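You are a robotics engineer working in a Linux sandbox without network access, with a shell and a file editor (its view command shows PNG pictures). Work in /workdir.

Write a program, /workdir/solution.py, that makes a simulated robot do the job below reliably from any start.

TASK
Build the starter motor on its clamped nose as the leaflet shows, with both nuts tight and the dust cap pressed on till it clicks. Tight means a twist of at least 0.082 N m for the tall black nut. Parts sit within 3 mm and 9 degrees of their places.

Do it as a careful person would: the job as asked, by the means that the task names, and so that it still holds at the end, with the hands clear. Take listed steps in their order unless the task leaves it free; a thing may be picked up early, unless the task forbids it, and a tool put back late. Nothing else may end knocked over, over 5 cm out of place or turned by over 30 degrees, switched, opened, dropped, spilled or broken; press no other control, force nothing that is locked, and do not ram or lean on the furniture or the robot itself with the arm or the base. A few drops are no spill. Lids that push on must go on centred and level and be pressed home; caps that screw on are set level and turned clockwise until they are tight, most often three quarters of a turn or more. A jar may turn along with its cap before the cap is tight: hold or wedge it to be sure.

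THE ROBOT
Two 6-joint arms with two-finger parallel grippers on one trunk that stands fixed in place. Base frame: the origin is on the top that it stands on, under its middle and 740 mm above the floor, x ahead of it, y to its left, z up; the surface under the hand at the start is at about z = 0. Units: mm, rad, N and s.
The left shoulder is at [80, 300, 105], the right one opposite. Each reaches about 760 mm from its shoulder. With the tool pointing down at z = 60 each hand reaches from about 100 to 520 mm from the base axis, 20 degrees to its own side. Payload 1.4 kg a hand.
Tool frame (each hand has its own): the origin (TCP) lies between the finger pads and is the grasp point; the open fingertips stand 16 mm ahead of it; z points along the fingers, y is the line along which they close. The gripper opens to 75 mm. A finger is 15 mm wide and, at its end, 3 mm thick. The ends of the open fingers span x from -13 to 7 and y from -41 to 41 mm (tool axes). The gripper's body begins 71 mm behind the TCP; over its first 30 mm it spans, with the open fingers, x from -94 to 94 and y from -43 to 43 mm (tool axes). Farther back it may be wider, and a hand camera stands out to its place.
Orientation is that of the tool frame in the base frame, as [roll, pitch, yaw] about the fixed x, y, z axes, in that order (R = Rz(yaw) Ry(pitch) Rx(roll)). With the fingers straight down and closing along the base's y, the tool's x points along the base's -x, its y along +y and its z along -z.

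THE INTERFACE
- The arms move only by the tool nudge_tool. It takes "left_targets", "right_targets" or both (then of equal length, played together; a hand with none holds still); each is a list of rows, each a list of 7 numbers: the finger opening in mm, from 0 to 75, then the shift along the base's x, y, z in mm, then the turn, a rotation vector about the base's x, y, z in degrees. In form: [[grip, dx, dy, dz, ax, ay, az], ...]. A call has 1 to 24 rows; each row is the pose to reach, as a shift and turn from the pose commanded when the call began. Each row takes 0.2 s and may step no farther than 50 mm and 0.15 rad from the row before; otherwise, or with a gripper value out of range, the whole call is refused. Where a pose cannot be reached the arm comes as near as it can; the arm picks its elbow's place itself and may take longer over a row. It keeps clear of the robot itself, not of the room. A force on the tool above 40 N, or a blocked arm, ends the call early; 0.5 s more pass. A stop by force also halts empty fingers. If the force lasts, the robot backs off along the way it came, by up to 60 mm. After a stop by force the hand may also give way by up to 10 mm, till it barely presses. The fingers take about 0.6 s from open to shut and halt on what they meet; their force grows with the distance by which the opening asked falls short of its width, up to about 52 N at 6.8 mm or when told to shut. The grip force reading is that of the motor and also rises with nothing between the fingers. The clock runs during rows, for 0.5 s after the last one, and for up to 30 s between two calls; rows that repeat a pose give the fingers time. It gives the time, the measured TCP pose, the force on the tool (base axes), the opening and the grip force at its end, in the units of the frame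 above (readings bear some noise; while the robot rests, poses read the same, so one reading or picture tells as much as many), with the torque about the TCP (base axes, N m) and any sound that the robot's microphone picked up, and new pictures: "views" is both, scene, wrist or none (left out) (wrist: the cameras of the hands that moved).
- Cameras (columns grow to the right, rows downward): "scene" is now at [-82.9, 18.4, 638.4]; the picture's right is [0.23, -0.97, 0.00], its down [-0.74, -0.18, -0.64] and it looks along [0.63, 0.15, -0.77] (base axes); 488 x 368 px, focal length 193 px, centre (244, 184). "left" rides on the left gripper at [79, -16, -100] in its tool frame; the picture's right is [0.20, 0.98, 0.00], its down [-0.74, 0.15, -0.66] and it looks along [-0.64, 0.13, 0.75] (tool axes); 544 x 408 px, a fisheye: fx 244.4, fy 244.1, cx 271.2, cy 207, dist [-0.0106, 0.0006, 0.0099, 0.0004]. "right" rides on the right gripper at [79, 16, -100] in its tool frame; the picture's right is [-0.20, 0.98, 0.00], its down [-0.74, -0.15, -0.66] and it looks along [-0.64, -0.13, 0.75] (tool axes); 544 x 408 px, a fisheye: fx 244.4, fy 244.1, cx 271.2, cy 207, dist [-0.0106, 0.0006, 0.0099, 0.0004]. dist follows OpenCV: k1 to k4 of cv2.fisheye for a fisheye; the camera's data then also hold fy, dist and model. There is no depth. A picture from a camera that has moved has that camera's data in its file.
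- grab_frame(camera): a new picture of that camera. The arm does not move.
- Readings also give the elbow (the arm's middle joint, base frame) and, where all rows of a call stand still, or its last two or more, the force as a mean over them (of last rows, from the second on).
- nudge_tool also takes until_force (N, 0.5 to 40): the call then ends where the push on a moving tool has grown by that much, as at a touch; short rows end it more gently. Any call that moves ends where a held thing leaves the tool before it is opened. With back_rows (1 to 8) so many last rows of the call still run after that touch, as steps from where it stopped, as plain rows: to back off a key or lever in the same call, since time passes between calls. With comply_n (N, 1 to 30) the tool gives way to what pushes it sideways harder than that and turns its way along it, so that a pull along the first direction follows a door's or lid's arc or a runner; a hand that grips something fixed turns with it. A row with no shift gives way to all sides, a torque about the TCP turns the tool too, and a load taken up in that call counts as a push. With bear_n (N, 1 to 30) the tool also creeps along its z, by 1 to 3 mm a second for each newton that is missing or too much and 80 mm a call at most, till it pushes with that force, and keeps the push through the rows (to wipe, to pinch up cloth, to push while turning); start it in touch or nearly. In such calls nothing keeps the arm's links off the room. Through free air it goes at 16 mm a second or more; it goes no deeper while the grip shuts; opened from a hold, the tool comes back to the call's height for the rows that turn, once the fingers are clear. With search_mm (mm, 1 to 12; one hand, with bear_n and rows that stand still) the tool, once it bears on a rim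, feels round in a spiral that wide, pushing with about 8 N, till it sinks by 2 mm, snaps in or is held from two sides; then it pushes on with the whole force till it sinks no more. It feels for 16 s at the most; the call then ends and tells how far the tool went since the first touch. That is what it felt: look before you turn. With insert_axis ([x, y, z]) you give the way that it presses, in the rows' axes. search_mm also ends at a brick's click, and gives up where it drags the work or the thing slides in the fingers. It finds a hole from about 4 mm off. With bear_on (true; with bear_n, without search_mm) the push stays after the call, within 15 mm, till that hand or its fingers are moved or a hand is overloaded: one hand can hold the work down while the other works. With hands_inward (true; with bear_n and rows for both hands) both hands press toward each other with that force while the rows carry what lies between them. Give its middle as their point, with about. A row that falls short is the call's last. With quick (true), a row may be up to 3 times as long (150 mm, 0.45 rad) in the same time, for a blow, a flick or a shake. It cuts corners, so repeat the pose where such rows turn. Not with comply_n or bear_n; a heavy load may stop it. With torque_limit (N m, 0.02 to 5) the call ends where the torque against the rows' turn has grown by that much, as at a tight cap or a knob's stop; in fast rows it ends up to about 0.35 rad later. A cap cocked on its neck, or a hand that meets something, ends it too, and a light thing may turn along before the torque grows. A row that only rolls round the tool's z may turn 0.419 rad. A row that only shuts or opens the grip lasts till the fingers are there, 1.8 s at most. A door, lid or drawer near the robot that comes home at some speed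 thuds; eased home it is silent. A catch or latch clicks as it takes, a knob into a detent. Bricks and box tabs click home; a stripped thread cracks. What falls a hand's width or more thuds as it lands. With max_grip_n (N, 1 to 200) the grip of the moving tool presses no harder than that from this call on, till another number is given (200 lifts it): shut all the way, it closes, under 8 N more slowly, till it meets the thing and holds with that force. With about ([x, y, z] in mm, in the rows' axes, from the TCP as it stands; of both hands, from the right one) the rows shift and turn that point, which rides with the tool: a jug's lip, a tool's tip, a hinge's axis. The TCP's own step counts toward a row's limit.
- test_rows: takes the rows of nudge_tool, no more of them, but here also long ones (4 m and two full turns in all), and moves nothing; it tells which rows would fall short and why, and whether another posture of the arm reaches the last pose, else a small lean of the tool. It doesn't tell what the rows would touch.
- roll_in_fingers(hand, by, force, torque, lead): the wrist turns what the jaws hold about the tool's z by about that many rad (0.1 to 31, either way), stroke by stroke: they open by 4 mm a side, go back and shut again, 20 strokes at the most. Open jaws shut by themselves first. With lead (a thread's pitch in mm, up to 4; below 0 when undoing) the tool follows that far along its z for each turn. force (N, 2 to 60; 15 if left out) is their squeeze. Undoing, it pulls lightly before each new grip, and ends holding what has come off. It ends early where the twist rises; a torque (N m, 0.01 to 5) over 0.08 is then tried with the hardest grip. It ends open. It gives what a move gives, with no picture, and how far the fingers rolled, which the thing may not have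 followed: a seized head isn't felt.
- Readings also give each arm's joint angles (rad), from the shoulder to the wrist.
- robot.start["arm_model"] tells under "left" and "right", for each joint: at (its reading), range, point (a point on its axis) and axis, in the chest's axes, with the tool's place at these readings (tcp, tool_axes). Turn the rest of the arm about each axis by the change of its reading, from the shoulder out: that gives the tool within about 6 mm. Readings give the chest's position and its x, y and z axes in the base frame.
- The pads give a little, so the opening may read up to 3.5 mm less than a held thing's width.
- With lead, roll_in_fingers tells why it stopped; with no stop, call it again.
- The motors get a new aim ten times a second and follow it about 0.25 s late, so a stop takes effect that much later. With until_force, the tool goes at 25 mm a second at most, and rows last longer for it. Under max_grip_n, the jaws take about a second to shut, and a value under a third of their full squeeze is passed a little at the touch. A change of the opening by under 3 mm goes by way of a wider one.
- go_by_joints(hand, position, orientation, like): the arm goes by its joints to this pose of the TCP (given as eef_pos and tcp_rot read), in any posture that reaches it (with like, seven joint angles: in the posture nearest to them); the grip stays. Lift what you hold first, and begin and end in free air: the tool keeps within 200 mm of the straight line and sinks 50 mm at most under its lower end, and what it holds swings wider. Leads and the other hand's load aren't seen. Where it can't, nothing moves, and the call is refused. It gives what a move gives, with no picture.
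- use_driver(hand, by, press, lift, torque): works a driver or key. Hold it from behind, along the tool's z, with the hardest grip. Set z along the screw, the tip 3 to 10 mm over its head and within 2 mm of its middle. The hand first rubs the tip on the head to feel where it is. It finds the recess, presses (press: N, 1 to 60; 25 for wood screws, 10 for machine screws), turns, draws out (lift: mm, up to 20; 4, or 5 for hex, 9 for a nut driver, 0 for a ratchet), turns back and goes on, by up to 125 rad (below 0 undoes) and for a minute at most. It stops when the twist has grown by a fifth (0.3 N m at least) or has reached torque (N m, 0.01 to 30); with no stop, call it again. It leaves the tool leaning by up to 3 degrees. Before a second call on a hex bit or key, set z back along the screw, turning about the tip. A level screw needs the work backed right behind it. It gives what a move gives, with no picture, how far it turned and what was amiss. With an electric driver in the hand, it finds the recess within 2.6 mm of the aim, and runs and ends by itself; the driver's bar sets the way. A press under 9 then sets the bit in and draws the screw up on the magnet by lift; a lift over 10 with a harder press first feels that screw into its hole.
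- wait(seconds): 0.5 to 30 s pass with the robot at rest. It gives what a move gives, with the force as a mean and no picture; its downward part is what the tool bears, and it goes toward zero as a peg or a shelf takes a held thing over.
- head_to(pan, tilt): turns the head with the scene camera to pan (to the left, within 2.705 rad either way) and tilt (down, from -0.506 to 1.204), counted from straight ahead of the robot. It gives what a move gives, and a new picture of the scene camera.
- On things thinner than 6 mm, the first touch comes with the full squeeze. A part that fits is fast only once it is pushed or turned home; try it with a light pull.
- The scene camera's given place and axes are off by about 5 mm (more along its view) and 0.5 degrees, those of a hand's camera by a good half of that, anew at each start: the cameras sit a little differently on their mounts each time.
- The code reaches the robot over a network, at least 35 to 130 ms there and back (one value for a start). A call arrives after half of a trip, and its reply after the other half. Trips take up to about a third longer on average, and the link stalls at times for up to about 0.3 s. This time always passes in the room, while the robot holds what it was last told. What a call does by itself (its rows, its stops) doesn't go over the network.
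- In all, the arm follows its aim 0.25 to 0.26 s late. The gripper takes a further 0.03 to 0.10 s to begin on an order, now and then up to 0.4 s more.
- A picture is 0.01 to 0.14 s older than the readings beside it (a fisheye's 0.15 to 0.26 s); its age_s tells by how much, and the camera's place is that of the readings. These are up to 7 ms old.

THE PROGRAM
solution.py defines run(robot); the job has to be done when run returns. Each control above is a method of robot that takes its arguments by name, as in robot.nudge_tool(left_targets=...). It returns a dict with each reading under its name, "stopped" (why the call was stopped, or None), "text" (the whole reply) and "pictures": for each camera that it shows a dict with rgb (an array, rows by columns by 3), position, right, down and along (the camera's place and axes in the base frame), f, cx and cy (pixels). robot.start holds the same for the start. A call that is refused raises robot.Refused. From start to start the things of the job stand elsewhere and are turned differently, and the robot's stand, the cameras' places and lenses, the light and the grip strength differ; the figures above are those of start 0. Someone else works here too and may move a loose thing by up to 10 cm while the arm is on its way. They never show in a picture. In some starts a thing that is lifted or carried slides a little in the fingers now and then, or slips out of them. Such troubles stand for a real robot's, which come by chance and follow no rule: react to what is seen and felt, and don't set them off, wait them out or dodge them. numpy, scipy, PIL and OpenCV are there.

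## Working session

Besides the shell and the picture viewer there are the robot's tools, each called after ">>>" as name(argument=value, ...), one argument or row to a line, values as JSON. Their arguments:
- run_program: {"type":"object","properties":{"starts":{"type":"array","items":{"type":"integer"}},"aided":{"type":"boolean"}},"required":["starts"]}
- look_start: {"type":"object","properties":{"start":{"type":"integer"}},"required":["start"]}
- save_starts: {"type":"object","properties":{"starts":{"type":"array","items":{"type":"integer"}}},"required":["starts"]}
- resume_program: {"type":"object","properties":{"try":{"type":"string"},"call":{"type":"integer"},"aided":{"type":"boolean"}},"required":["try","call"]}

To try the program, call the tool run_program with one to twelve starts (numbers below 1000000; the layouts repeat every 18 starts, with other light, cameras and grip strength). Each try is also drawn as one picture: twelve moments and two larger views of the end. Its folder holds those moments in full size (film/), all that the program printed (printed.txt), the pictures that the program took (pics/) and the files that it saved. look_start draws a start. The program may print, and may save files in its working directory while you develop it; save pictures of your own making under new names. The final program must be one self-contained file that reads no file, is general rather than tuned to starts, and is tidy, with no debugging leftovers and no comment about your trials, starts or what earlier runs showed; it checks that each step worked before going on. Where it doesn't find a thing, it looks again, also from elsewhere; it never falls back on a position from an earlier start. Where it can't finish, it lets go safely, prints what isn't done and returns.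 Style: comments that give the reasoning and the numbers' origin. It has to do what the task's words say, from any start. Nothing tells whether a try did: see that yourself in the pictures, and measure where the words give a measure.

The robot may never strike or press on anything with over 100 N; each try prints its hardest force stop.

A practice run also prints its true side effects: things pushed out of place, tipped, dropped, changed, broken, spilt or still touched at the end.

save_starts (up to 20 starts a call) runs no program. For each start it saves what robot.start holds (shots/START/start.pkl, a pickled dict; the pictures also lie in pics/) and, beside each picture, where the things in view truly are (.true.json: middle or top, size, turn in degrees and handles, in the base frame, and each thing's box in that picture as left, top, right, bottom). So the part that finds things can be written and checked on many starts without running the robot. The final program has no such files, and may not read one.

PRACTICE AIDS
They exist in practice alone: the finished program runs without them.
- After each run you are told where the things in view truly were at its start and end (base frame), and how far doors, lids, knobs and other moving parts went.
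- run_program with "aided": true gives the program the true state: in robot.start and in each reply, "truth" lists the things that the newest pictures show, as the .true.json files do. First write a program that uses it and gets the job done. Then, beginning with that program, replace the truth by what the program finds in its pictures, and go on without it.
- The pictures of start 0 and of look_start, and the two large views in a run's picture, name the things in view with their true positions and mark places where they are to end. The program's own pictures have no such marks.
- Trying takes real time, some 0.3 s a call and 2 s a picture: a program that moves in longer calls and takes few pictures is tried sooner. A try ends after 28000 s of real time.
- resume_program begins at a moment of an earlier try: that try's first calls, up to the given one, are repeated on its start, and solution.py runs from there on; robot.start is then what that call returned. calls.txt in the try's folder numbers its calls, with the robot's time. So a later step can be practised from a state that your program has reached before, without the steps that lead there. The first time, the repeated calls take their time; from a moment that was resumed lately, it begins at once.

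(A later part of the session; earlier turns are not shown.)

View /workdir/runs/002_start4/film.png

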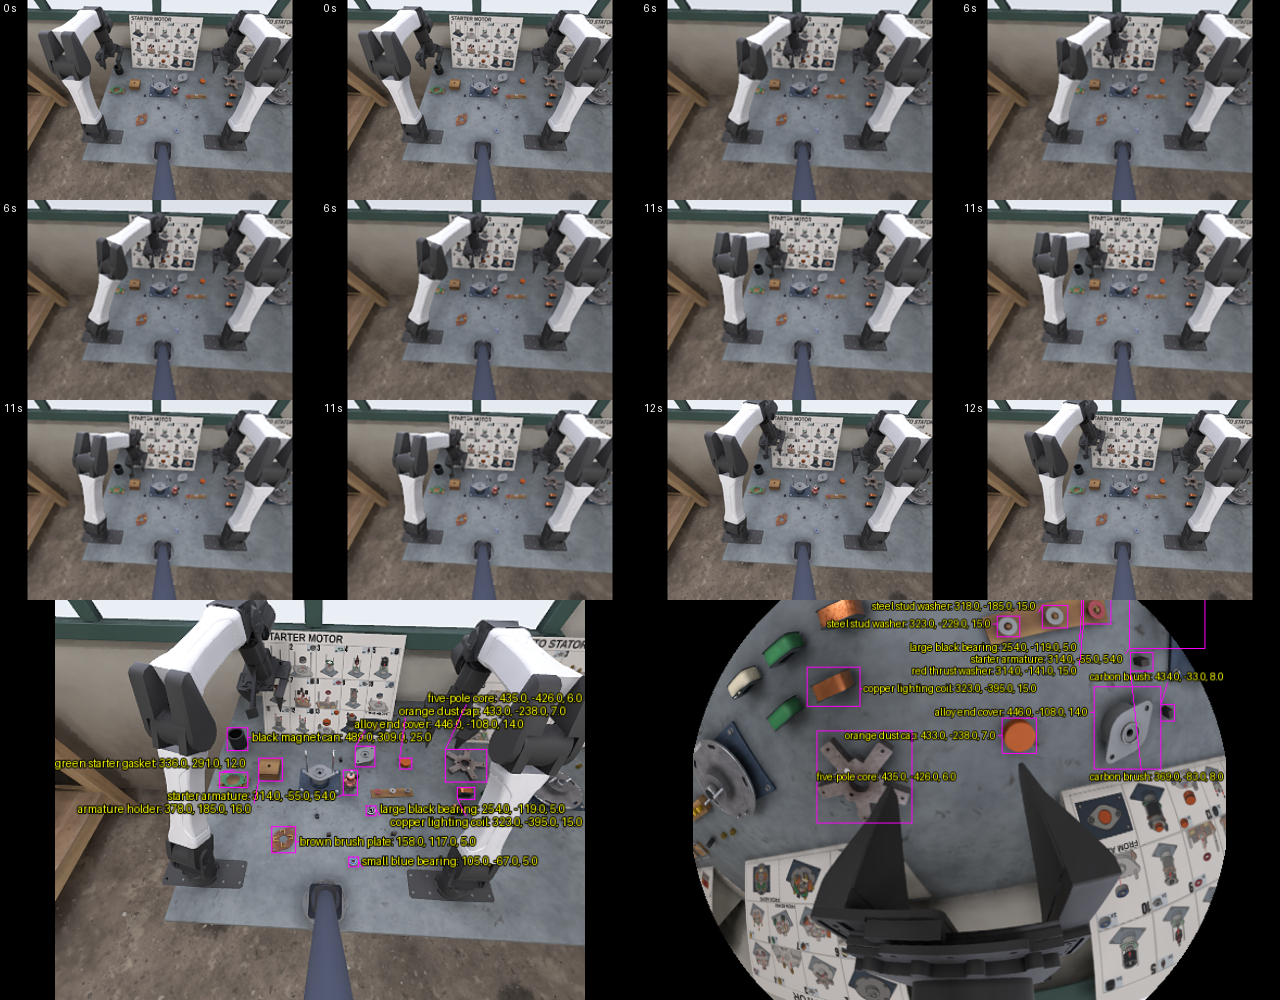

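```bash
cd /workdir && python3 -c "
import cv2,numpy as np
ims=[cv2.resize(cv2.imread(f'runs/002_start4/pics/{s}_left.png')[::-1,::-1],None,fx=1.6,fy=1.6,interpolation=cv2.INTER_CUBIC) for s in ['003','005','008','010']]
cv2.imwrite('tmp/a.png',np.vstack([np.hstack(ims[i:i+2]) for i in (0,2)]))
"
```

```text
(no output)
```

View /workdir/tmp/a.png

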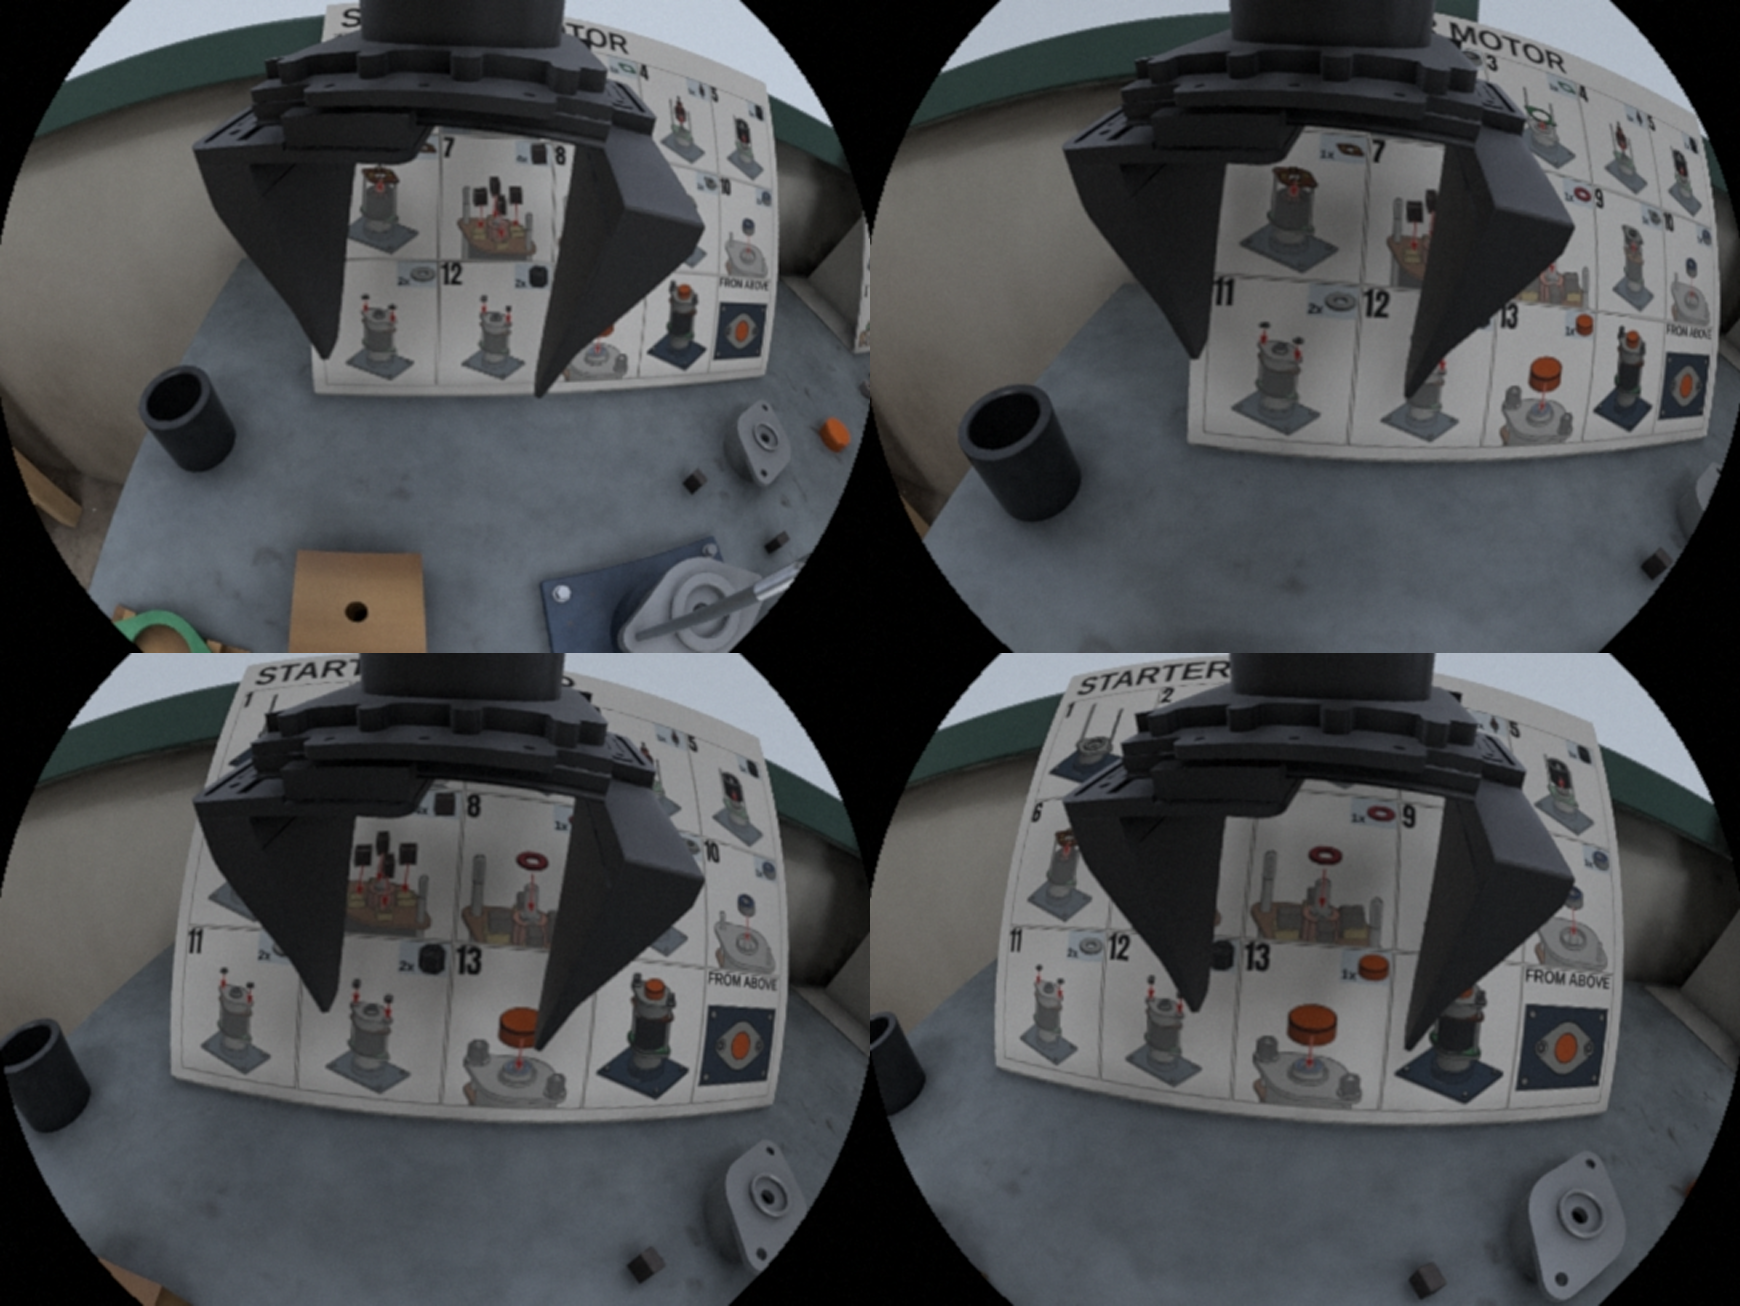

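```bash
mkdir -p /workdir/dev && cd /workdir/dev && cat > base.py <<'EOF'
import numpy as np, cv2
from scipy.spatial.transform import Rotation as Ro

def rot(v):
    return cv2.Rodrigues(np.asarray(v,float))[0]
def rotvec(R):
    return Ro.from_matrix(R).as_rotvec()
def Rz(a): return rot([0,0,a])
def Ry(a): return rot([0,a,0])
def Rx(a): return rot([a,0,0])
def pose(R=None,p=(0,0,0)):
    T=np.eye(4)
    if R is not None: T[:3,:3]=R
    T[:3,3]=p
    return T
def inv(T):
    return pose(T[:3,:3].T,-T[:3,:3].T@T[:3,3])
def apply(T,P):
    return np.asarray(P,float)@T[:3,:3].T+T[:3,3]
DOWN=np.diag([-1.,1,-1])
def tool_R(heading,lean): return Rz(heading)@Ry(-lean)@DOWN
J6=[0,1,3,4,5,6]
class Kin:
    def __init__(s,start,side):
        m=start['arm_model'][side]
        C=pose(np.array(start['chest axes']).T,start['chest position'])
        s.q0=np.array(m['at'])[J6]; s.lim=np.array(m['range'])[J6]
        s.pt=apply(C,np.array(m['point'])[J6]); ax=np.array(m['axis'])[J6]@C[:3,:3].T
        s.ax=ax/np.linalg.norm(ax,axis=1)[:,None]
        s.T0=C@pose(Ro.from_matrix(np.array(m['tool_axes']).T).as_matrix(),m['tcp'])
    def fk(s,q,full=False):
        T=np.eye(4); P=[];A=[]
        for i in range(6):
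            P.append(apply(T,s.pt[i])); A.append(T[:3,:3]@s.ax[i])
            R=rot(s.ax[i]*(q[i]-s.q0[i])); T=T@pose(R,s.pt[i]-R@s.pt[i])
        T=T@s.T0
        return (T,np.array(P),np.array(A)) if full else T
    def jac(s,q):
        T,P,A=s.fk(q,True)
        return T,np.vstack([np.cross(A,T[:3,3]-P).T,A.T])
    def ik(s,T,q=None):
        q=(s.q0 if q is None else q).copy()
        W=np.array([1,1,1,200,200,200.])
        for i in range(40):
            F,J=s.jac(q)
            e=np.r_[T[:3,3]-F[:3,3],rotvec(T[:3,:3]@F[:3,:3].T)]*W
            if np.abs(e).max()<1e-3: return q
            J=J*W[:,None]
            d=np.linalg.solve(J.T@J+4*np.eye(6),J.T@e)
            q+=d*min(1,0.5/np.abs(d).max())
        return None
    def margin(s,T,q=None):
        q=s.ik(T,q)
        return -1 if q is None else min((q-s.lim[:,0]).min(),(s.lim[:,1]-q).min())
def read_T(r,side):
    return pose(Ro.from_euler('xyz',r[side+'_tcp_rot']).as_matrix(),r[side+'_eef_pos'])
def cam_T(p):
    return pose(Ro.from_matrix(np.array([p['right'],p['down'],p['along']]).T).as_matrix(),p['position'])
class Lens:
    def __init__(s,p):
        s.f=np.array([p['f'],p.get('fy',p['f'])]); s.c=np.array([p['cx'],p['cy']]); s.k=np.array(p['dist']) if 'dist' in p else None
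    def project(s,P):
        P=np.asarray(P,float)
        if s.k is None: return P[...,:2]/P[...,2:]*s.f+s.c
        r=np.hypot(P[...,0],P[...,1])+1e-12; t=np.arctan2(r,P[...,2]); u=t*t; k=s.k
        d=t*(1+u*(k[0]+u*(k[1]+u*(k[2]+u*k[3]))))
        return P[...,:2]*(d/r)[...,None]*s.f+s.c
    def rays(s,uv):
        x=(np.asarray(uv,float)-s.c)/s.f
        if s.k is None:
            v=np.concatenate([x,np.ones(x.shape[:-1]+(1,))],-1); return v/np.linalg.norm(v,axis=-1,keepdims=True)
        d=np.linalg.norm(x,axis=-1)+1e-12; t=d.copy(); k=s.k
        for i in range(8):
            u=t*t; t=d/(1+u*(k[0]+u*(k[1]+u*(k[2]+u*k[3]))))
        return np.concatenate([x*(np.sin(t)/d)[...,None],np.cos(t)[...,None]],-1)
def on_plane(L,T,uv,z):
    d=L.rays(uv)@T[:3,:3].T
    return T[:3,3]+d*((z-T[2,3])/d[...,2])[...,None]
def ortho(img,L,T,x0,x1,y0,y1,z,res):
    X,Y=np.meshgrid(np.arange(x1,x0,-res),np.arange(y1,y0,-res),indexing='ij')
    uv=L.project(apply(inv(T),np.stack([X,Y,np.full_like(X,z)],-1))).astype(np.float32)
    return cv2.remap(img,uv[...,0],uv[...,1],cv2.INTER_CUBIC)
EOF
cd /workdir && python3 -c "
import sys; sys.path.insert(0,'dev')
from base import *
import pickle
ims=[]
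for s in range(18):
    d=pickle.load(open(f'shots/{s}/start.pkl','rb'))
    p=d['pictures']['scene']
    print(s,d['head pan, tilt'],p['position'],p['f'],p['rgb'].shape,d['left_eef_pos'],d['right_eef_pos'],d['pictures']['left']['f'],d['pictures']['right']['f'],d['pictures']['left']['cx'],d['pictures']['left']['cy'],(inv(read_T(d,'left'))@cam_T(d['pictures']['left']))[:3,3].round(1))
    im=ortho(p['rgb'][...,::-1].copy(),Lens(p),cam_T(p),-50,700,-500,650,0,2.2)
    cv2.putText(im,str(s),(5,25),0,0.8,(0,255,255),2)
    ims.append(im)
cv2.imwrite('tmp/a.png',np.vstack([np.hstack(ims[i:i+3]) for i in range(6,18,3)]))
"
```

```text
0 [0.234, 0.873] [-82.9  18.4 638.4] 192.9 (368, 488, 3) [397.0, 297.2, 134.2] [397.4, -297.5, 131.7] 244.4 244.4 271.2 207.0 [ 79.3 -16.  -99.8]
1 [0.079, 1.11] [-96.2   5.  621.3] 251.9 (368, 488, 3) [398.4, 297.4, 131.3] [399.9, -297.0, 130.9] 244.4 244.4 271.2 207.0 [ 79.4 -16.5 -99.5]
2 [0.382, 0.988] [-92.8  27.  629.7] 199.7 (368, 488, 3) [400.0, 297.6, 116.9] [397.2, -297.1, 132.1] 244.4 244.4 271.2 207.0 [ 79.  -17.  -99.6]
3 [-0.009, 0.976] [-8.680e+01 -6.000e-01  6.305e+02] 193.5 (368, 488, 3) [398.1, 297.1, 136.2] [398.9, -297.8, 130.9] 244.4 244.4 271.2 207.0 [ 78.9 -16.1 -99.8]
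4 [0.054, 1.031] [-90.6   3.7 626.5] 228.3 (368, 488, 3) [398.4, 297.1, 131.8] [398.7, -298.2, 130.9] 244.4 244.4 271.2 207.0 [  79.2  -15.9 -100.2]
5 [0.098, 1.031] [-90.8   6.8 626.6] 237.6 (368, 488, 3) [398.4, 297.3, 132.3] [398.4, -297.0, 131.0] 244.4 244.4 271.2 207.0 [ 78.4 -16.1 -99.7]
6 [0.059, 1.031] [-90.6   4.1 626.6] 224.4 (368, 488, 3) [398.0, 297.5, 128.6] [399.7, -297.2, 130.7] 244.4 244.4 271.2 207.0 [ 78.1 -15.8 -99.8]
7 [-0.005, 0.733] [-7.380e+01 -4.000e-01  6.501e+02] 187.4 (368, 488, 3) [399.9, 297.3, 118.2] [397.0, -297.3, 131.1] 244.4 244.4 271.2 207.0 [ 78.6 -15.9 -99.7]
8 [0.648, 0.904] [-98.3  46.8 635.9] 213.5 (368, 488, 3) [398.2, 297.4, 131.5] [399.6, -297.4, 130.7] 244.4 244.4 271.2 207.0 [ 78.1 -16.9 -99.8]
9 [0.056, 0.969] [-86.5   4.1 631.1] 197.9 (368, 488, 3) [399.2, 297.4, 124.2] [398.6, -297.4, 131.1] 244.4 244.4 271.2 207.0 [ 78.4 -16.9 -99.8]
10 [-0.175, 0.876] [-82.1 -13.7 638.1] 183.1 (368, 488, 3) [397.9, 297.8, 131.8] [397.8, -297.6, 131.0] 244.4 244.4 271.2 207.0 [ 78.2 -16.5 -99.6]
11 [-0.002, 0.965] [-8.620e+01 -1.000e-01  6.314e+02] 205.5 (368, 488, 3) [398.7, 297.2, 132.1] [398.4, -297.6, 131.1] 244.4 244.4 271.2 207.0 [ 78.6 -17.  -99.7]
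12 [0.26, 0.949] [-87.7  19.2 632.5] 250.2 (368, 488, 3) [398.8, 296.9, 132.3] [399.0, -297.6, 131.1] 244.4 244.4 271.2 207.0 [ 78.8 -15.4 -99.8]
13 [0.098, 0.918] [-83.7   7.5 634.9] 223.1 (368, 488, 3) [398.3, 297.1, 131.8] [399.1, -297.6, 131.0] 244.4 244.4 271.2 207.0 [ 78.5 -16.1 -99.8]
14 [0.087, 1.033] [-90.8   6.  626.4] 211.0 (368, 488, 3) [397.0, 297.7, 132.8] [399.0, -297.9, 131.1] 244.4 244.4 271.2 207.0 [ 79.3 -16.7 -99.4]
15 [0.232, 1.018] [-91.5  16.1 627.5] 231.8 (368, 488, 3) [398.0, 297.3, 131.6] [398.1, -297.9, 130.9] 244.4 244.4 271.2 207.0 [ 78.  -16.9 -99.9]
16 [0.093, 0.829] [-78.7   7.6 641.8] 231.0 (368, 488, 3) [398.5, 296.8, 131.8] [399.4, -297.4, 130.7] 244.4 244.4 271.2 207.0 [ 78.3 -16.8 -99.7]
17 [-0.026, 1.021] [-89.8  -1.8 627.4] 231.5 (368, 488, 3) [397.8, 297.2, 123.7] [399.5, -297.5, 121.3] 244.4 244.4 271.2 207.0 [ 79.2 -16.5 -99.8]
```

View /workdir/tmp/a.png

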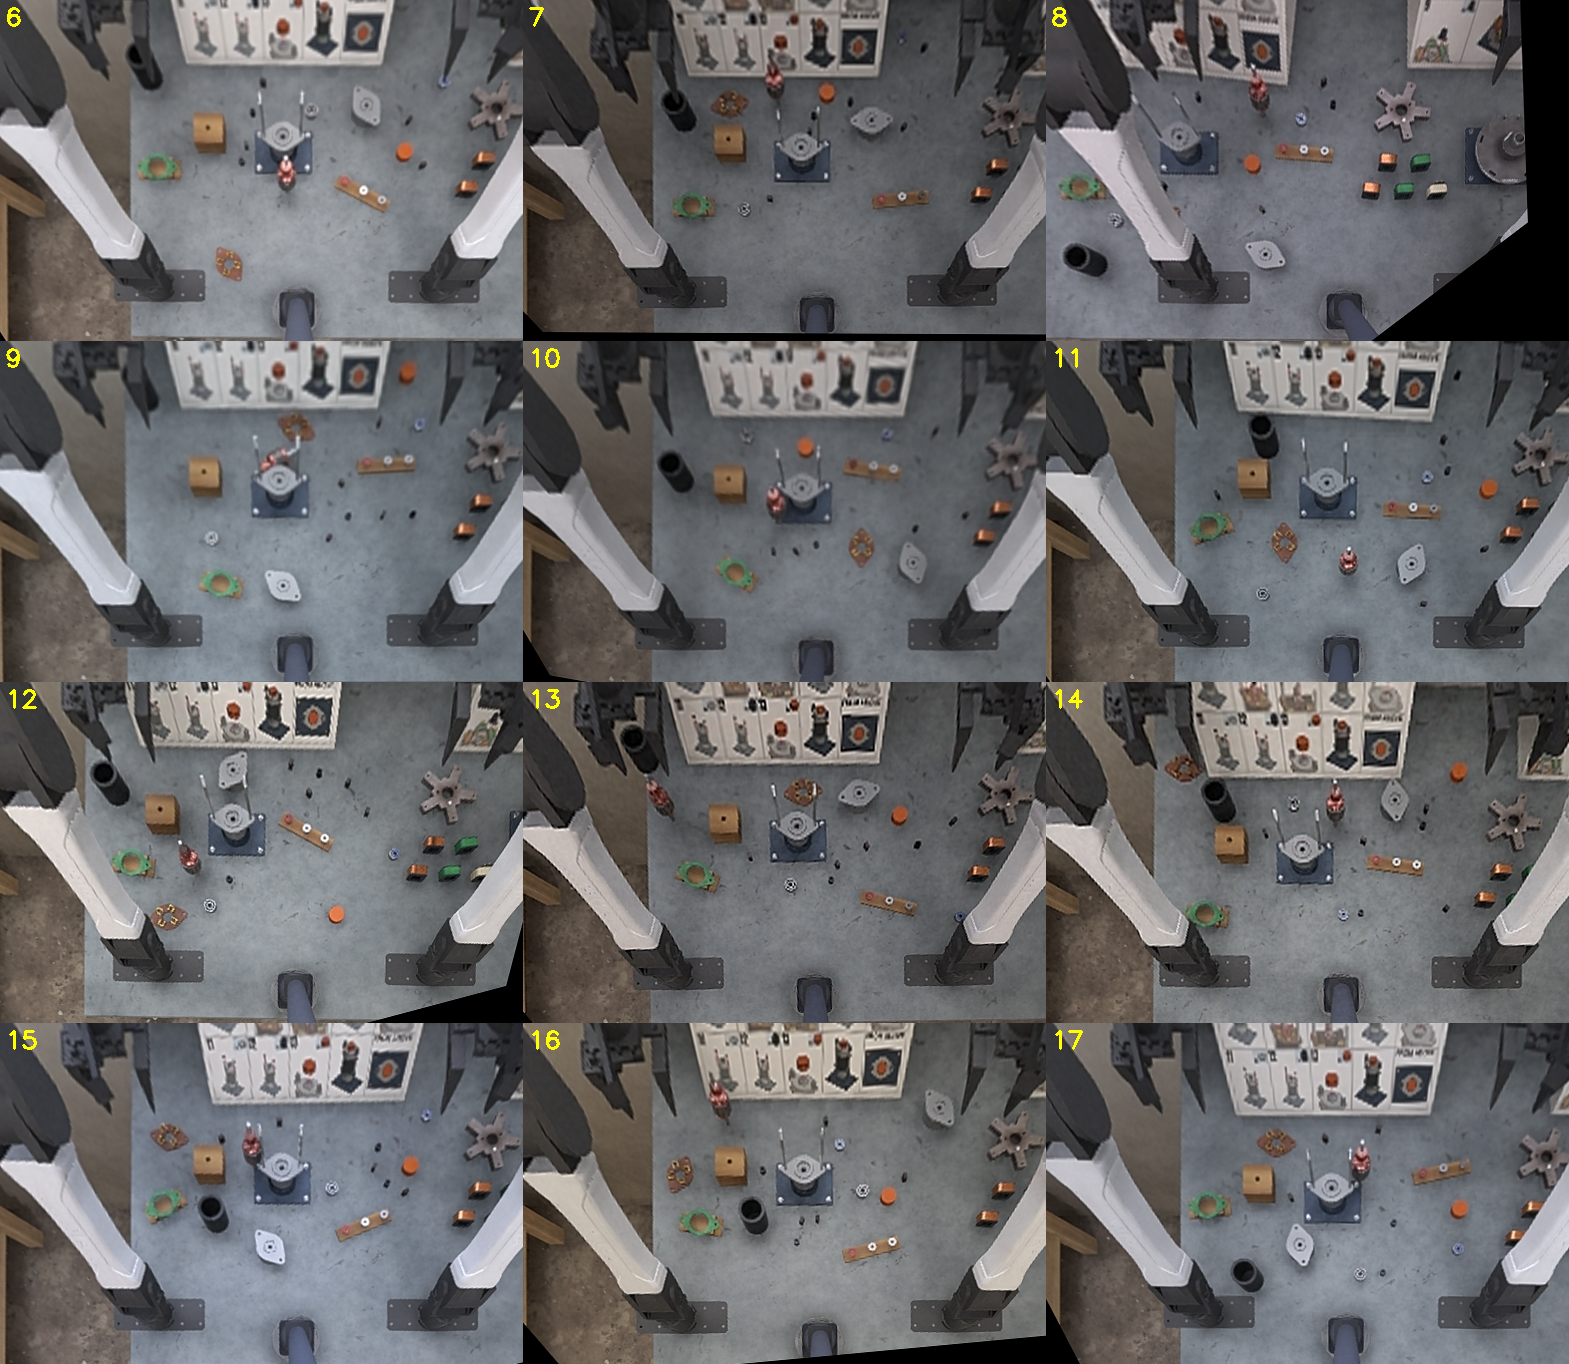

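```bash
cd /workdir && df -h . | tail -1 && cat > dev/exp1.py <<'EOF'
import pickle, time, os
LOG=[]
def gripper_points(g=75):
    P=[]
    for s in (-1,1):
        for z in np.arange(16,-72,-12):
            k=(16-z)/87
            for x in np.linspace(-13-k*70,7+k*5,2+int(k*4)):
                for y in (g/2,g/2+3+k*25): P.append([x,s*y,z])
    for z in (-71,-100,-130):
        for x in np.linspace(-94,100,10):
            for y in np.linspace(-60,60,5): P.append([x,y,z])
    return np.array(P)
GP=gripper_points()
def clearance(T,obs):
    P=apply(T,GP)
    c=min(P[:,2].min(),(535+0.25*P[:,2]-P[:,0]).min())
    for x,y,r,h in obs:
        a=np.hypot(P[:,0]-x,P[:,1]-y)-r; b=P[:,2]-h
        c=min(c,np.where((a>0)&(b>0),np.hypot(a,b),np.maximum(a,b)).min())
    return c
class Arm:
    def __init__(s,robot,side):
        s.r=robot; s.side=side; s.k=Kin(robot.start,side)
        s.T=read_T(robot.start,side); s.q=s.k.ik(s.T); s.g=75
        s.X=inv(s.T)@cam_T(robot.start['pictures'][side])
    def send(s,Ts,tag,**kw):
        rows=[[float(x) for x in (s.g,*(T[:3,3]-s.T[:3,3]),*np.degrees(rotvec(T[:3,:3]@s.T[:3,:3].T)))] for T in Ts]
        t=time.time()
        r=s.r.nudge_tool(**{s.side+'_targets':rows},**kw)
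        s.T=Ts[-1]; s.q=s.k.ik(s.T,s.q)
        r=dict(r); r.update(tag=tag,side=s.side,cmd=s.T.copy(),rows=len(rows),real=time.time()-t); r.pop('truth',None)
        LOG.append(r)
        if r['stopped'] or 'reach' in r['text']: print(tag,r['text'])
        return r
    def qpath(s,q0,q1):
        for n in range(1,80):
            Ts=[s.k.fk(q0+(q1-q0)*i/n) for i in range(n+1)]
            if all(np.linalg.norm(a[:3,3]-b[:3,3])<40 and np.linalg.norm(rotvec(a[:3,:3]@b[:3,:3].T))<0.14 for a,b in zip(Ts,Ts[1:])): return Ts[1:]
    def high(s,q):
        return np.array([q[0],0.3,1.0,1.3,1.571,q[5]*0.5])
    def go(s,q,obs,tag,**kw):
        for way in ([s.q,q],[s.q,(s.q+q)/4+s.high((s.q+q)/2)/2,q],[s.q,s.up(s.q),s.up(q),q],[s.q,s.up(s.q),s.high(s.q),s.high(q),s.up(q),q]):
            Ts=sum((s.qpath(a,b) for a,b in zip(way,way[1:])),[])
            if all(clearance(T,obs)>17 for T in Ts): break
        else:
            print('no path',tag); return
        Ts+= [Ts[-1]]*2
        while len(Ts)>24: s.send(Ts[:20],'via'); Ts=Ts[20:]
        return s.send(Ts,tag,**kw)
    def up(s,q):
        T=s.k.fk(q)
        for i in range(12):
            T[2,3]+=10
            if s.k.margin(T,q)<0.05: break
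            q=s.k.ik(T,q)
        return q
def views(a,tgt,obs,n,rng,dist):
    out=[]
    for i in range(4000):
        head=np.arctan2(tgt[1]-a.k.pt[0,1],tgt[0]-60)+rng.uniform(-1.9,1.9)
        R=tool_R(head,rng.uniform(-0.3,0.9))@Rx(rng.uniform(-0.4,0.4))
        ray=np.array([rng.uniform(-.4,.4),rng.uniform(-.7,-.25),1]); ray/=np.linalg.norm(ray)
        T=pose(R,tgt-R@apply(a.X,ray*rng.uniform(*dist)))
        if clearance(T,obs)<24: continue
        if a.k.margin(T)<0.08: continue
        c=(T@a.X)[:3,3]
        if any(np.linalg.norm(c-o[2])<45 for o in out): continue
        out.append((head,a.k.ik(T),c))
        if len(out)==n: break
    return [o[1] for o in sorted(out,key=lambda o:o[0])]
def run(robot):
    print(os.getcwd(),os.path.exists('/workdir/dev/base.py'))
    tr={t['name']:t for t in robot.start['truth']}
    obs=[(*t['centre'][:2],max(t['size'][:2])*0.6,t['foot_top_z'][1]) for t in robot.start['truth']]+[(348,30,50,135),(-40,0,60,700)]
    tr['nose']={'centre':[348,30,40]}; tr['studs']={'centre':[348,30,100]}
    rng=np.random.default_rng(0)
    st=dict(robot.start); st['tag']='start'; LOG.append(st)
    try:
      for side in ('left','right'):
        a=Arm(robot,side); home=a.q.copy()
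        a.send([a.T]*3,'still',views='wrist')
        for name,t in tr.items():
            if name in('gasket rest','five-pole core','copper lighting coil'): continue
            if name not in('nose','studs') and (t['centre'][1]>0)!=(side=='left'): continue
            for q in views(a,np.array(t['centre'],float),obs,5 if name=='nose' else 4,rng,(120,170) if name in('nose','studs','starter armature') else (85,135)):
                a.go(q,obs,name,views='wrist')
        a.go(home,obs,'home',views='wrist')
        for g in (50,25,0):
            a.g=g; a.send([a.T]*4,'grip',views='wrist')
        a.g=75
    finally:
        pickle.dump(LOG,open('log.pkl','wb'))
    print(len(LOG),sum(r.get('real',0) for r in LOG))
EOF
cat dev/base.py dev/exp1.py > solution.py; python3 -c "
import cv2,numpy as np
for s in range(18):
    print(s,[ (round(float(np.percentile(np.abs(cv2.Sobel(cv2.imread(f'shots/{s}/pics/000_{c}.png',0)[60:350,80:460],cv2.CV_32F,1,0)),99.5))),round(float(cv2.imread(f'shots/{s}/pics/000_{c}.png',0)[60:350,80:460].mean()))) for c in ('left','right')])
"
```

```text
/dev/vda        252G  1.4G   80G   2% /
0 [(412, 106), (302, 100)]
1 [(290, 81), (340, 88)]
2 [(383, 105), (309, 81)]
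3 [(328, 88), (336, 104)]
4 [(226, 78), (230, 78)]
5 [(343, 92), (306, 85)]
6 [(233, 72), (358, 98)]
7 [(350, 95), (320, 93)]
8 [(309, 77), (257, 89)]
9 [(226, 90), (296, 104)]
10 [(316, 73), (254, 78)]
11 [(258, 81), (332, 96)]
12 [(301, 101), (303, 95)]
13 [(274, 71), (225, 76)]
14 [(222, 82), (289, 94)]
15 [(254, 90), (329, 98)]
16 [(288, 89), (272, 102)]
17 [(324, 91), (375, 96)]
```

>>> run_program(
  starts=[11,3],
  aided=true,
)

```text
start 11: the program ran to its end; ended at 128 s after 72 calls; force stops 1, the hardest at 40 N; side effects: none; picture: runs/003_start11/film.png
truly, at the start (base frame, mm): large black bearing middle [139.0, 169.0, 5.0], turned 48.0 degrees; green starter gasket middle [281.0, 284.0, 12.0], turned -69.0 degrees; starter armature middle [186.0, -13.0, 54.0], turned 102.0 degrees; black magnet can middle [461.0, 163.0, 25.0], turned 106.0 degrees; brown brush plate middle [252.0, 124.0, 5.0], turned -177.0 degrees; carbon brush middle [350.0, 268.0, 8.0], turned 21.0 degrees; carbon brush middle [238.0, -308.0, 8.0], turned -79.0 degrees; carbon brush middle [471.0, -218.0, 8.0], turned 47.0 degrees; red thrust washer middle [324.0, -108.0, 15.0], turned -93.0 degrees; alloy end cover middle [198.0, -147.0, 14.0], turned -24.0 degrees; small blue bearing middle [392.0, -183.0, 5.0], turned 87.0 degrees; steel stud washer middle [322.0, -152.0, 15.0], turned -93.0 degrees; steel stud washer middle [319.0, -196.0, 15.0], turned -93.0 degrees; tall black nut middle [407.0, -228.0, 6.0], turned -32.0 degrees; tall black nut middle [612.0, -248.0, 6.0], turned -166.0 degrees; orange dust cap middle [366.0, -315.0, 7.0], turned -91.0 degrees
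truly, at the end (base frame, mm): large black bearing middle [139.0, 169.0, 5.0], turned 48.0 degrees; green starter gasket middle [281.0, 284.0, 12.0], turned -69.0 degrees; starter armature middle [186.0, -13.0, 54.0], turned 102.0 degrees; black magnet can middle [461.0, 163.0, 25.0], turned 106.0 degrees; brown brush plate middle [252.0, 124.0, 5.0], turned -177.0 degrees; carbon brush middle [350.0, 268.0, 8.0], turned 21.0 degrees; carbon brush middle [238.0, -308.0, 8.0], turned -79.0 degrees; carbon brush middle [119.0, -177.0, 8.0], turned 77.0 degrees; carbon brush middle [471.0, -218.0, 8.0], turned 47.0 degrees; red thrust washer middle [324.0, -108.0, 15.0], turned -93.0 degrees; alloy end cover middle [198.0, -147.0, 14.0], turned -24.0 degrees; small blue bearing middle [392.0, -183.0, 5.0], turned 87.0 degrees; steel stud washer middle [322.0, -152.0, 15.0], turned -93.0 degrees; steel stud washer middle [319.0, -196.0, 15.0], turned -93.0 degrees; tall black nut middle [407.0, -228.0, 6.0], turned -32.0 degrees; orange dust cap middle [366.0, -315.0, 7.0], turned -91.0 degrees
ght_grasp_force: 0.1
right_joint angles: [1.222, 0.223, 0.0, 1.503, 1.531, 1.831, -2.049]
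right_elbow: [87.1, -225.9, 361.9]
right hand out of reach, approached as far as the arm can: row 1 (row 1: joint 4, 6 at its end (1 is at the shoulder); short by 8.0 mm and 0.105 rad)
right joints allow a turn about the tool's z of: [0.349, 0.0]
chest position: [0.0, 0.1, 105.0]
chest axes: [[1.0, 0.0, 0.0], [0.0, 1.0, 0.0], [0.0, 0.0, 1.0]]
head pan, tilt: [-0.002, 0.965]
stops so far: 1, the hardest at 40 N
studs t: 122.3
left_eef_pos: [351.4, 130.8, 316.8]
left_tcp_rot: [-2.628, 0.194, -2.618]
left_wrist_force: [0.5, -0.5, -0.6]
left_wrist_torque: [-0.03, 0.01, 0.03]
left_finger_gap: 0.0
left_grasp_force: 40.6
left_joint angles: [0.332, 0.122, 0.0, 0.977, 1.531, 1.374, 0.857]
left_elbow: [109.1, 283.0, 367.0]
right_eef_pos: [244.8, -23.2, 156.8]
right_tcp_rot: [2.913, -0.173, 0.169]
right_wrist_force: [-1.0, -1.6, -2.0]
right_wrist_torque: [-0.01, 0.0, -0.02]
right_finger_gap: 75.1
right_grasp_force: 0.1
right_joint angles: [1.227, 0.222, 0.0, 1.511, 1.527, 1.831, -2.049]
right_elbow: [85.9, -227.1, 362.9]
right hand out of reach, approached as far as the arm can: row 1 (row 1: joint 4, 6 at its end (1 is at the shoulder); short by 5.0 mm and 0.105 rad)
right joints allow a turn about the tool's z of: [0.524, 0.0]
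chest position: [0.0, 0.1, 105.0]
chest axes: [[1.0, 0.0, 0.0], [0.0, 1.0, 0.0], [0.0, 0.0, 1.0]]
head pan, tilt: [-0.002, 0.965]
stops so far: 1, the hardest at 40 N
home t: 123.1
left_eef_pos: [351.4, 130.8, 316.8]
left_tcp_rot: [-2.628, 0.194, -2.618]
left_wrist_force: [0.2, 0.3, -0.1]
left_wrist_torque: [0.01, -0.04, 0.0]
left_finger_gap: 0.0
left_grasp_force: 39.5
left_joint angles: [0.332, 0.122, 0.0, 0.977, 1.531, 1.374, 0.857]
left_elbow: [109.1, 283.0, 367.0]
right_eef_pos: [250.9, -32.3, 152.6]
right_tcp_rot: [2.904, -0.159, 0.136]
right_wrist_force: [0.8, 3.1, 1.4]
right_wrist_torque: [-0.06, 0.0, 0.03]
right_finger_gap: 75.1
right_grasp_force: 0.2
right_joint angles: [1.194, 0.22, 0.0, 1.529, 1.527, 1.822, -2.047]
right_elbow: [88.1, -228.1, 362.8]
right hand out of reach, approached as far as the arm can: row 1 (row 1: joint 4, 6 at its end (1 is at the shoulder); short by 23.0 mm and 0.105 rad)
right joints allow a turn about the tool's z of: [0.524, 0.0]
chest position: [0.0, 0.1, 105.0]
chest axes: [[1.0, 0.0, 0.0], [0.0, 1.0, 0.0], [0.0, 0.0, 1.0]]
head pan, tilt: [-0.002, 0.965]
stops so far: 1, the hardest at 40 N
73 184.4534568786621

start 3: the program ran to its end; ended at 99 s after 53 calls; force stops 1, the hardest at 46 N; side effects: none; picture: runs/003_start3/film.png
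truly, at the start (base frame, mm): large black bearing middle [492.0, -8.0, 5.0], turned -117.0 degrees; green starter gasket middle [220.0, 289.0, 12.0], turned -110.0 degrees; starter armature middle [282.0, -57.0, 54.0], turned -28.0 degrees; black magnet can middle [194.0, 184.0, 25.0], turned 105.0 degrees; brown brush plate middle [396.0, 288.0, 5.0], turned -164.0 degrees; carbon brush middle [340.0, -281.0, 8.0], turned -113.0 degrees; carbon brush middle [281.0, -162.0, 8.0], turned 57.0 degrees; carbon brush middle [297.0, 110.0, 8.0], turned 111.0 degrees; red thrust washer middle [394.0, -89.0, 15.0], turned -123.0 degrees; alloy end cover middle [135.0, -51.0, 14.0], turned -51.0 degrees; small blue bearing middle [487.0, -92.0, 5.0], turned 79.0 degrees; steel stud washer middle [370.0, -127.0, 15.0], turned -123.0 degrees; steel stud washer middle [347.0, -164.0, 15.0], turned -123.0 degrees; tall black nut middle [500.0, 127.0, 6.0], turned 24.0 degrees; tall black nut middle [550.0, -218.0, 6.0], turned 106.0 degrees; orange dust cap middle [227.0, -158.0, 7.0], turned -86.0 degrees
truly, at the end (base frame, mm): large black bearing middle [492.0, -8.0, 5.0], turned -117.0 degrees; green starter gasket middle [220.0, 289.0, 12.0], turned -110.0 degrees; starter armature middle [282.0, -57.0, 54.0], turned -28.0 degrees; black magnet can middle [194.0, 184.0, 25.0], turned 105.0 degrees; brown brush plate middle [396.0, 288.0, 5.0], turned -164.0 degrees; carbon brush middle [340.0, -281.0, 8.0], turned -113.0 degrees; carbon brush middle [207.0, 18.0, 8.0], turned -89.0 degrees; carbon brush middle [281.0, -162.0, 8.0], turned 57.0 degrees; carbon brush middle [297.0, 110.0, 8.0], turned 111.0 degrees; red thrust washer middle [394.0, -89.0, 15.0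], turned -123.0 degrees; alloy end cover middle [135.0, -51.0, 14.0], turned -51.0 degrees; small blue bearing middle [487.0, -92.0, 5.0], turned 79.0 degrees; steel stud washer middle [370.0, -127.0, 15.0], turned -123.0 degrees; steel stud washer middle [347.0, -164.0, 15.0], turned -123.0 degrees; tall black nut middle [500.0, 127.0, 6.0], turned 24.0 degrees; tall black nut middle [550.0, -218.0, 6.0], turned 106.0 degrees

right_grasp_force: 0.0
right_joint angles: [1.056, 0.274, 0.0, 1.049, 1.517, 1.775, -2.054]
right_elbow: [105.0, -221.0, 359.0]
right hand out of reach, approached as far as the arm can: row 1 (row 1: joint 4, 6 at its end (1 is at the shoulder); short by 8.0 mm and 0.122 rad)
right joints allow a turn about the tool's z of: [0.175, 0.0]
chest position: [-0.0, 0.1, 105.1]
chest axes: [[1.0, 0.0, 0.0], [0.0, 1.0, 0.0], [0.0, 0.0, 1.0]]
head pan, tilt: [-0.009, 0.976]
stops so far: 1, the hardest at 46 N
studs t: 93.6
left_eef_pos: [542.4, 82.7, 251.6]
left_tcp_rot: [2.723, 0.777, 2.697]
left_wrist_force: [0.6, -0.3, -0.1]
left_wrist_torque: [-0.02, -0.02, 0.04]
left_finger_gap: 0.0
left_grasp_force: 43.5
left_joint angles: [0.567, 0.836, 0.0, 0.269, 1.306, 2.073, 0.099]
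left_elbow: [242.0, 184.0, 282.2]
right_eef_pos: [320.6, 14.2, 266.5]
right_tcp_rot: [-2.955, -0.316, -0.094]
right_wrist_force: [-1.5, -3.2, -2.3]
right_wrist_torque: [0.02, 0.01, 0.02]
right_finger_gap: 75.0
right_grasp_force: 0.0
right_joint angles: [1.056, 0.274, 0.0, 1.044, 1.52, 1.775, -2.054]
right_elbow: [105.2, -219.9, 359.0]
right hand out of reach, approached as far as the arm can: row 1 (row 1: joint 4, 6 at its end (1 is at the shoulder); short by 4.0 mm and 0.122 rad)
right joints allow a turn about the tool's z of: [0.175, 0.0]
chest position: [-0.0, 0.1, 105.1]
chest axes: [[1.0, 0.0, 0.0], [0.0, 1.0, 0.0], [0.0, 0.0, 1.0]]
head pan, tilt: [-0.009, 0.976]
stops so far: 1, the hardest at 46 N
home t: 94.4
left_eef_pos: [542.4, 82.7, 251.6]
left_tcp_rot: [2.723, 0.777, 2.697]
left_wrist_force: [0.8, -0.8, 0.1]
left_wrist_torque: [0.03, 0.07, 0.0]
left_finger_gap: 0.0
left_grasp_force: 43.3
left_joint angles: [0.567, 0.836, 0.0, 0.269, 1.306, 2.073, 0.099]
left_elbow: [242.0, 184.0, 282.2]
right_eef_pos: [325.8, 9.0, 265.8]
right_tcp_rot: [-2.967, -0.325, -0.121]
right_wrist_force: [0.7, 3.3, 3.6]
right_wrist_torque: [-0.1, -0.02, 0.05]
right_finger_gap: 75.0
right_grasp_force: 0.0
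right_joint angles: [1.045, 0.281, 0.0, 1.038, 1.529, 1.792, -2.037]
right_elbow: [106.9, -219.1, 358.9]
right hand out of reach, approached as far as the arm can: row 1 (row 1: joint 4, 6 at its end (1 is at the shoulder); short by 17.0 mm and 0.087 rad)
right joints allow a turn about the tool's z of: [0.0, 0.0]
chest position: [-0.0, 0.1, 105.1]
chest axes: [[1.0, 0.0, 0.0], [0.0, 1.0, 0.0], [0.0, 0.0, 1.0]]
head pan, tilt: [-0.009, 0.976]
stops so far: 1, the hardest at 46 N
54 134.2226905822754
```

```bash
cd /workdir; ls runs/*; tail -n 30 runs/*start11/printed.txt | cut -c1-200
```

```text
runs/002_start4:
calls.txt
film
film.png
pics
printed.txt
solution.py

runs/003_start11:
calls.txt
film
film.png
log.pkl
pics
printed.txt
solution.py

runs/003_start3:
calls.txt
film
film.png
log.pkl
pics
printed.txt
solution.py
right hand out of reach, approached as far as the arm can: row 1 (row 1: joint 4, 6 at its end (1 is at the shoulder); short by 5.0 mm and 0.105 rad)
right joints allow a turn about the tool's z of: [0.524, 0.0]
chest position: [0.0, 0.1, 105.0]
chest axes: [[1.0, 0.0, 0.0], [0.0, 1.0, 0.0], [0.0, 0.0, 1.0]]
head pan, tilt: [-0.002, 0.965]
stops so far: 1, the hardest at 40 N
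home t: 123.1
left_eef_pos: [351.4, 130.8, 316.8]
left_tcp_rot: [-2.628, 0.194, -2.618]
left_wrist_force: [0.2, 0.3, -0.1]
left_wrist_torque: [0.01, -0.04, 0.0]
left_finger_gap: 0.0
left_grasp_force: 39.5
left_joint angles: [0.332, 0.122, 0.0, 0.977, 1.531, 1.374, 0.857]
left_elbow: [109.1, 283.0, 367.0]
right_eef_pos: [250.9, -32.3, 152.6]
right_tcp_rot: [2.904, -0.159, 0.136]
right_wrist_force: [0.8, 3.1, 1.4]
right_wrist_torque: [-0.06, 0.0, 0.03]
right_finger_gap: 75.1
right_grasp_force: 0.2
right_joint angles: [1.194, 0.22, 0.0, 1.529, 1.527, 1.822, -2.047]
right_elbow: [88.1, -228.1, 362.8]
right hand out of reach, approached as far as the arm can: row 1 (row 1: joint 4, 6 at its end (1 is at the shoulder); short by 23.0 mm and 0.105 rad)
right joints allow a turn about the tool's z of: [0.524, 0.0]
chest position: [0.0, 0.1, 105.0]
chest axes: [[1.0, 0.0, 0.0], [0.0, 1.0, 0.0], [0.0, 0.0, 1.0]]
head pan, tilt: [-0.002, 0.965]
stops so far: 1, the hardest at 40 N
73 184.4534568786621
```

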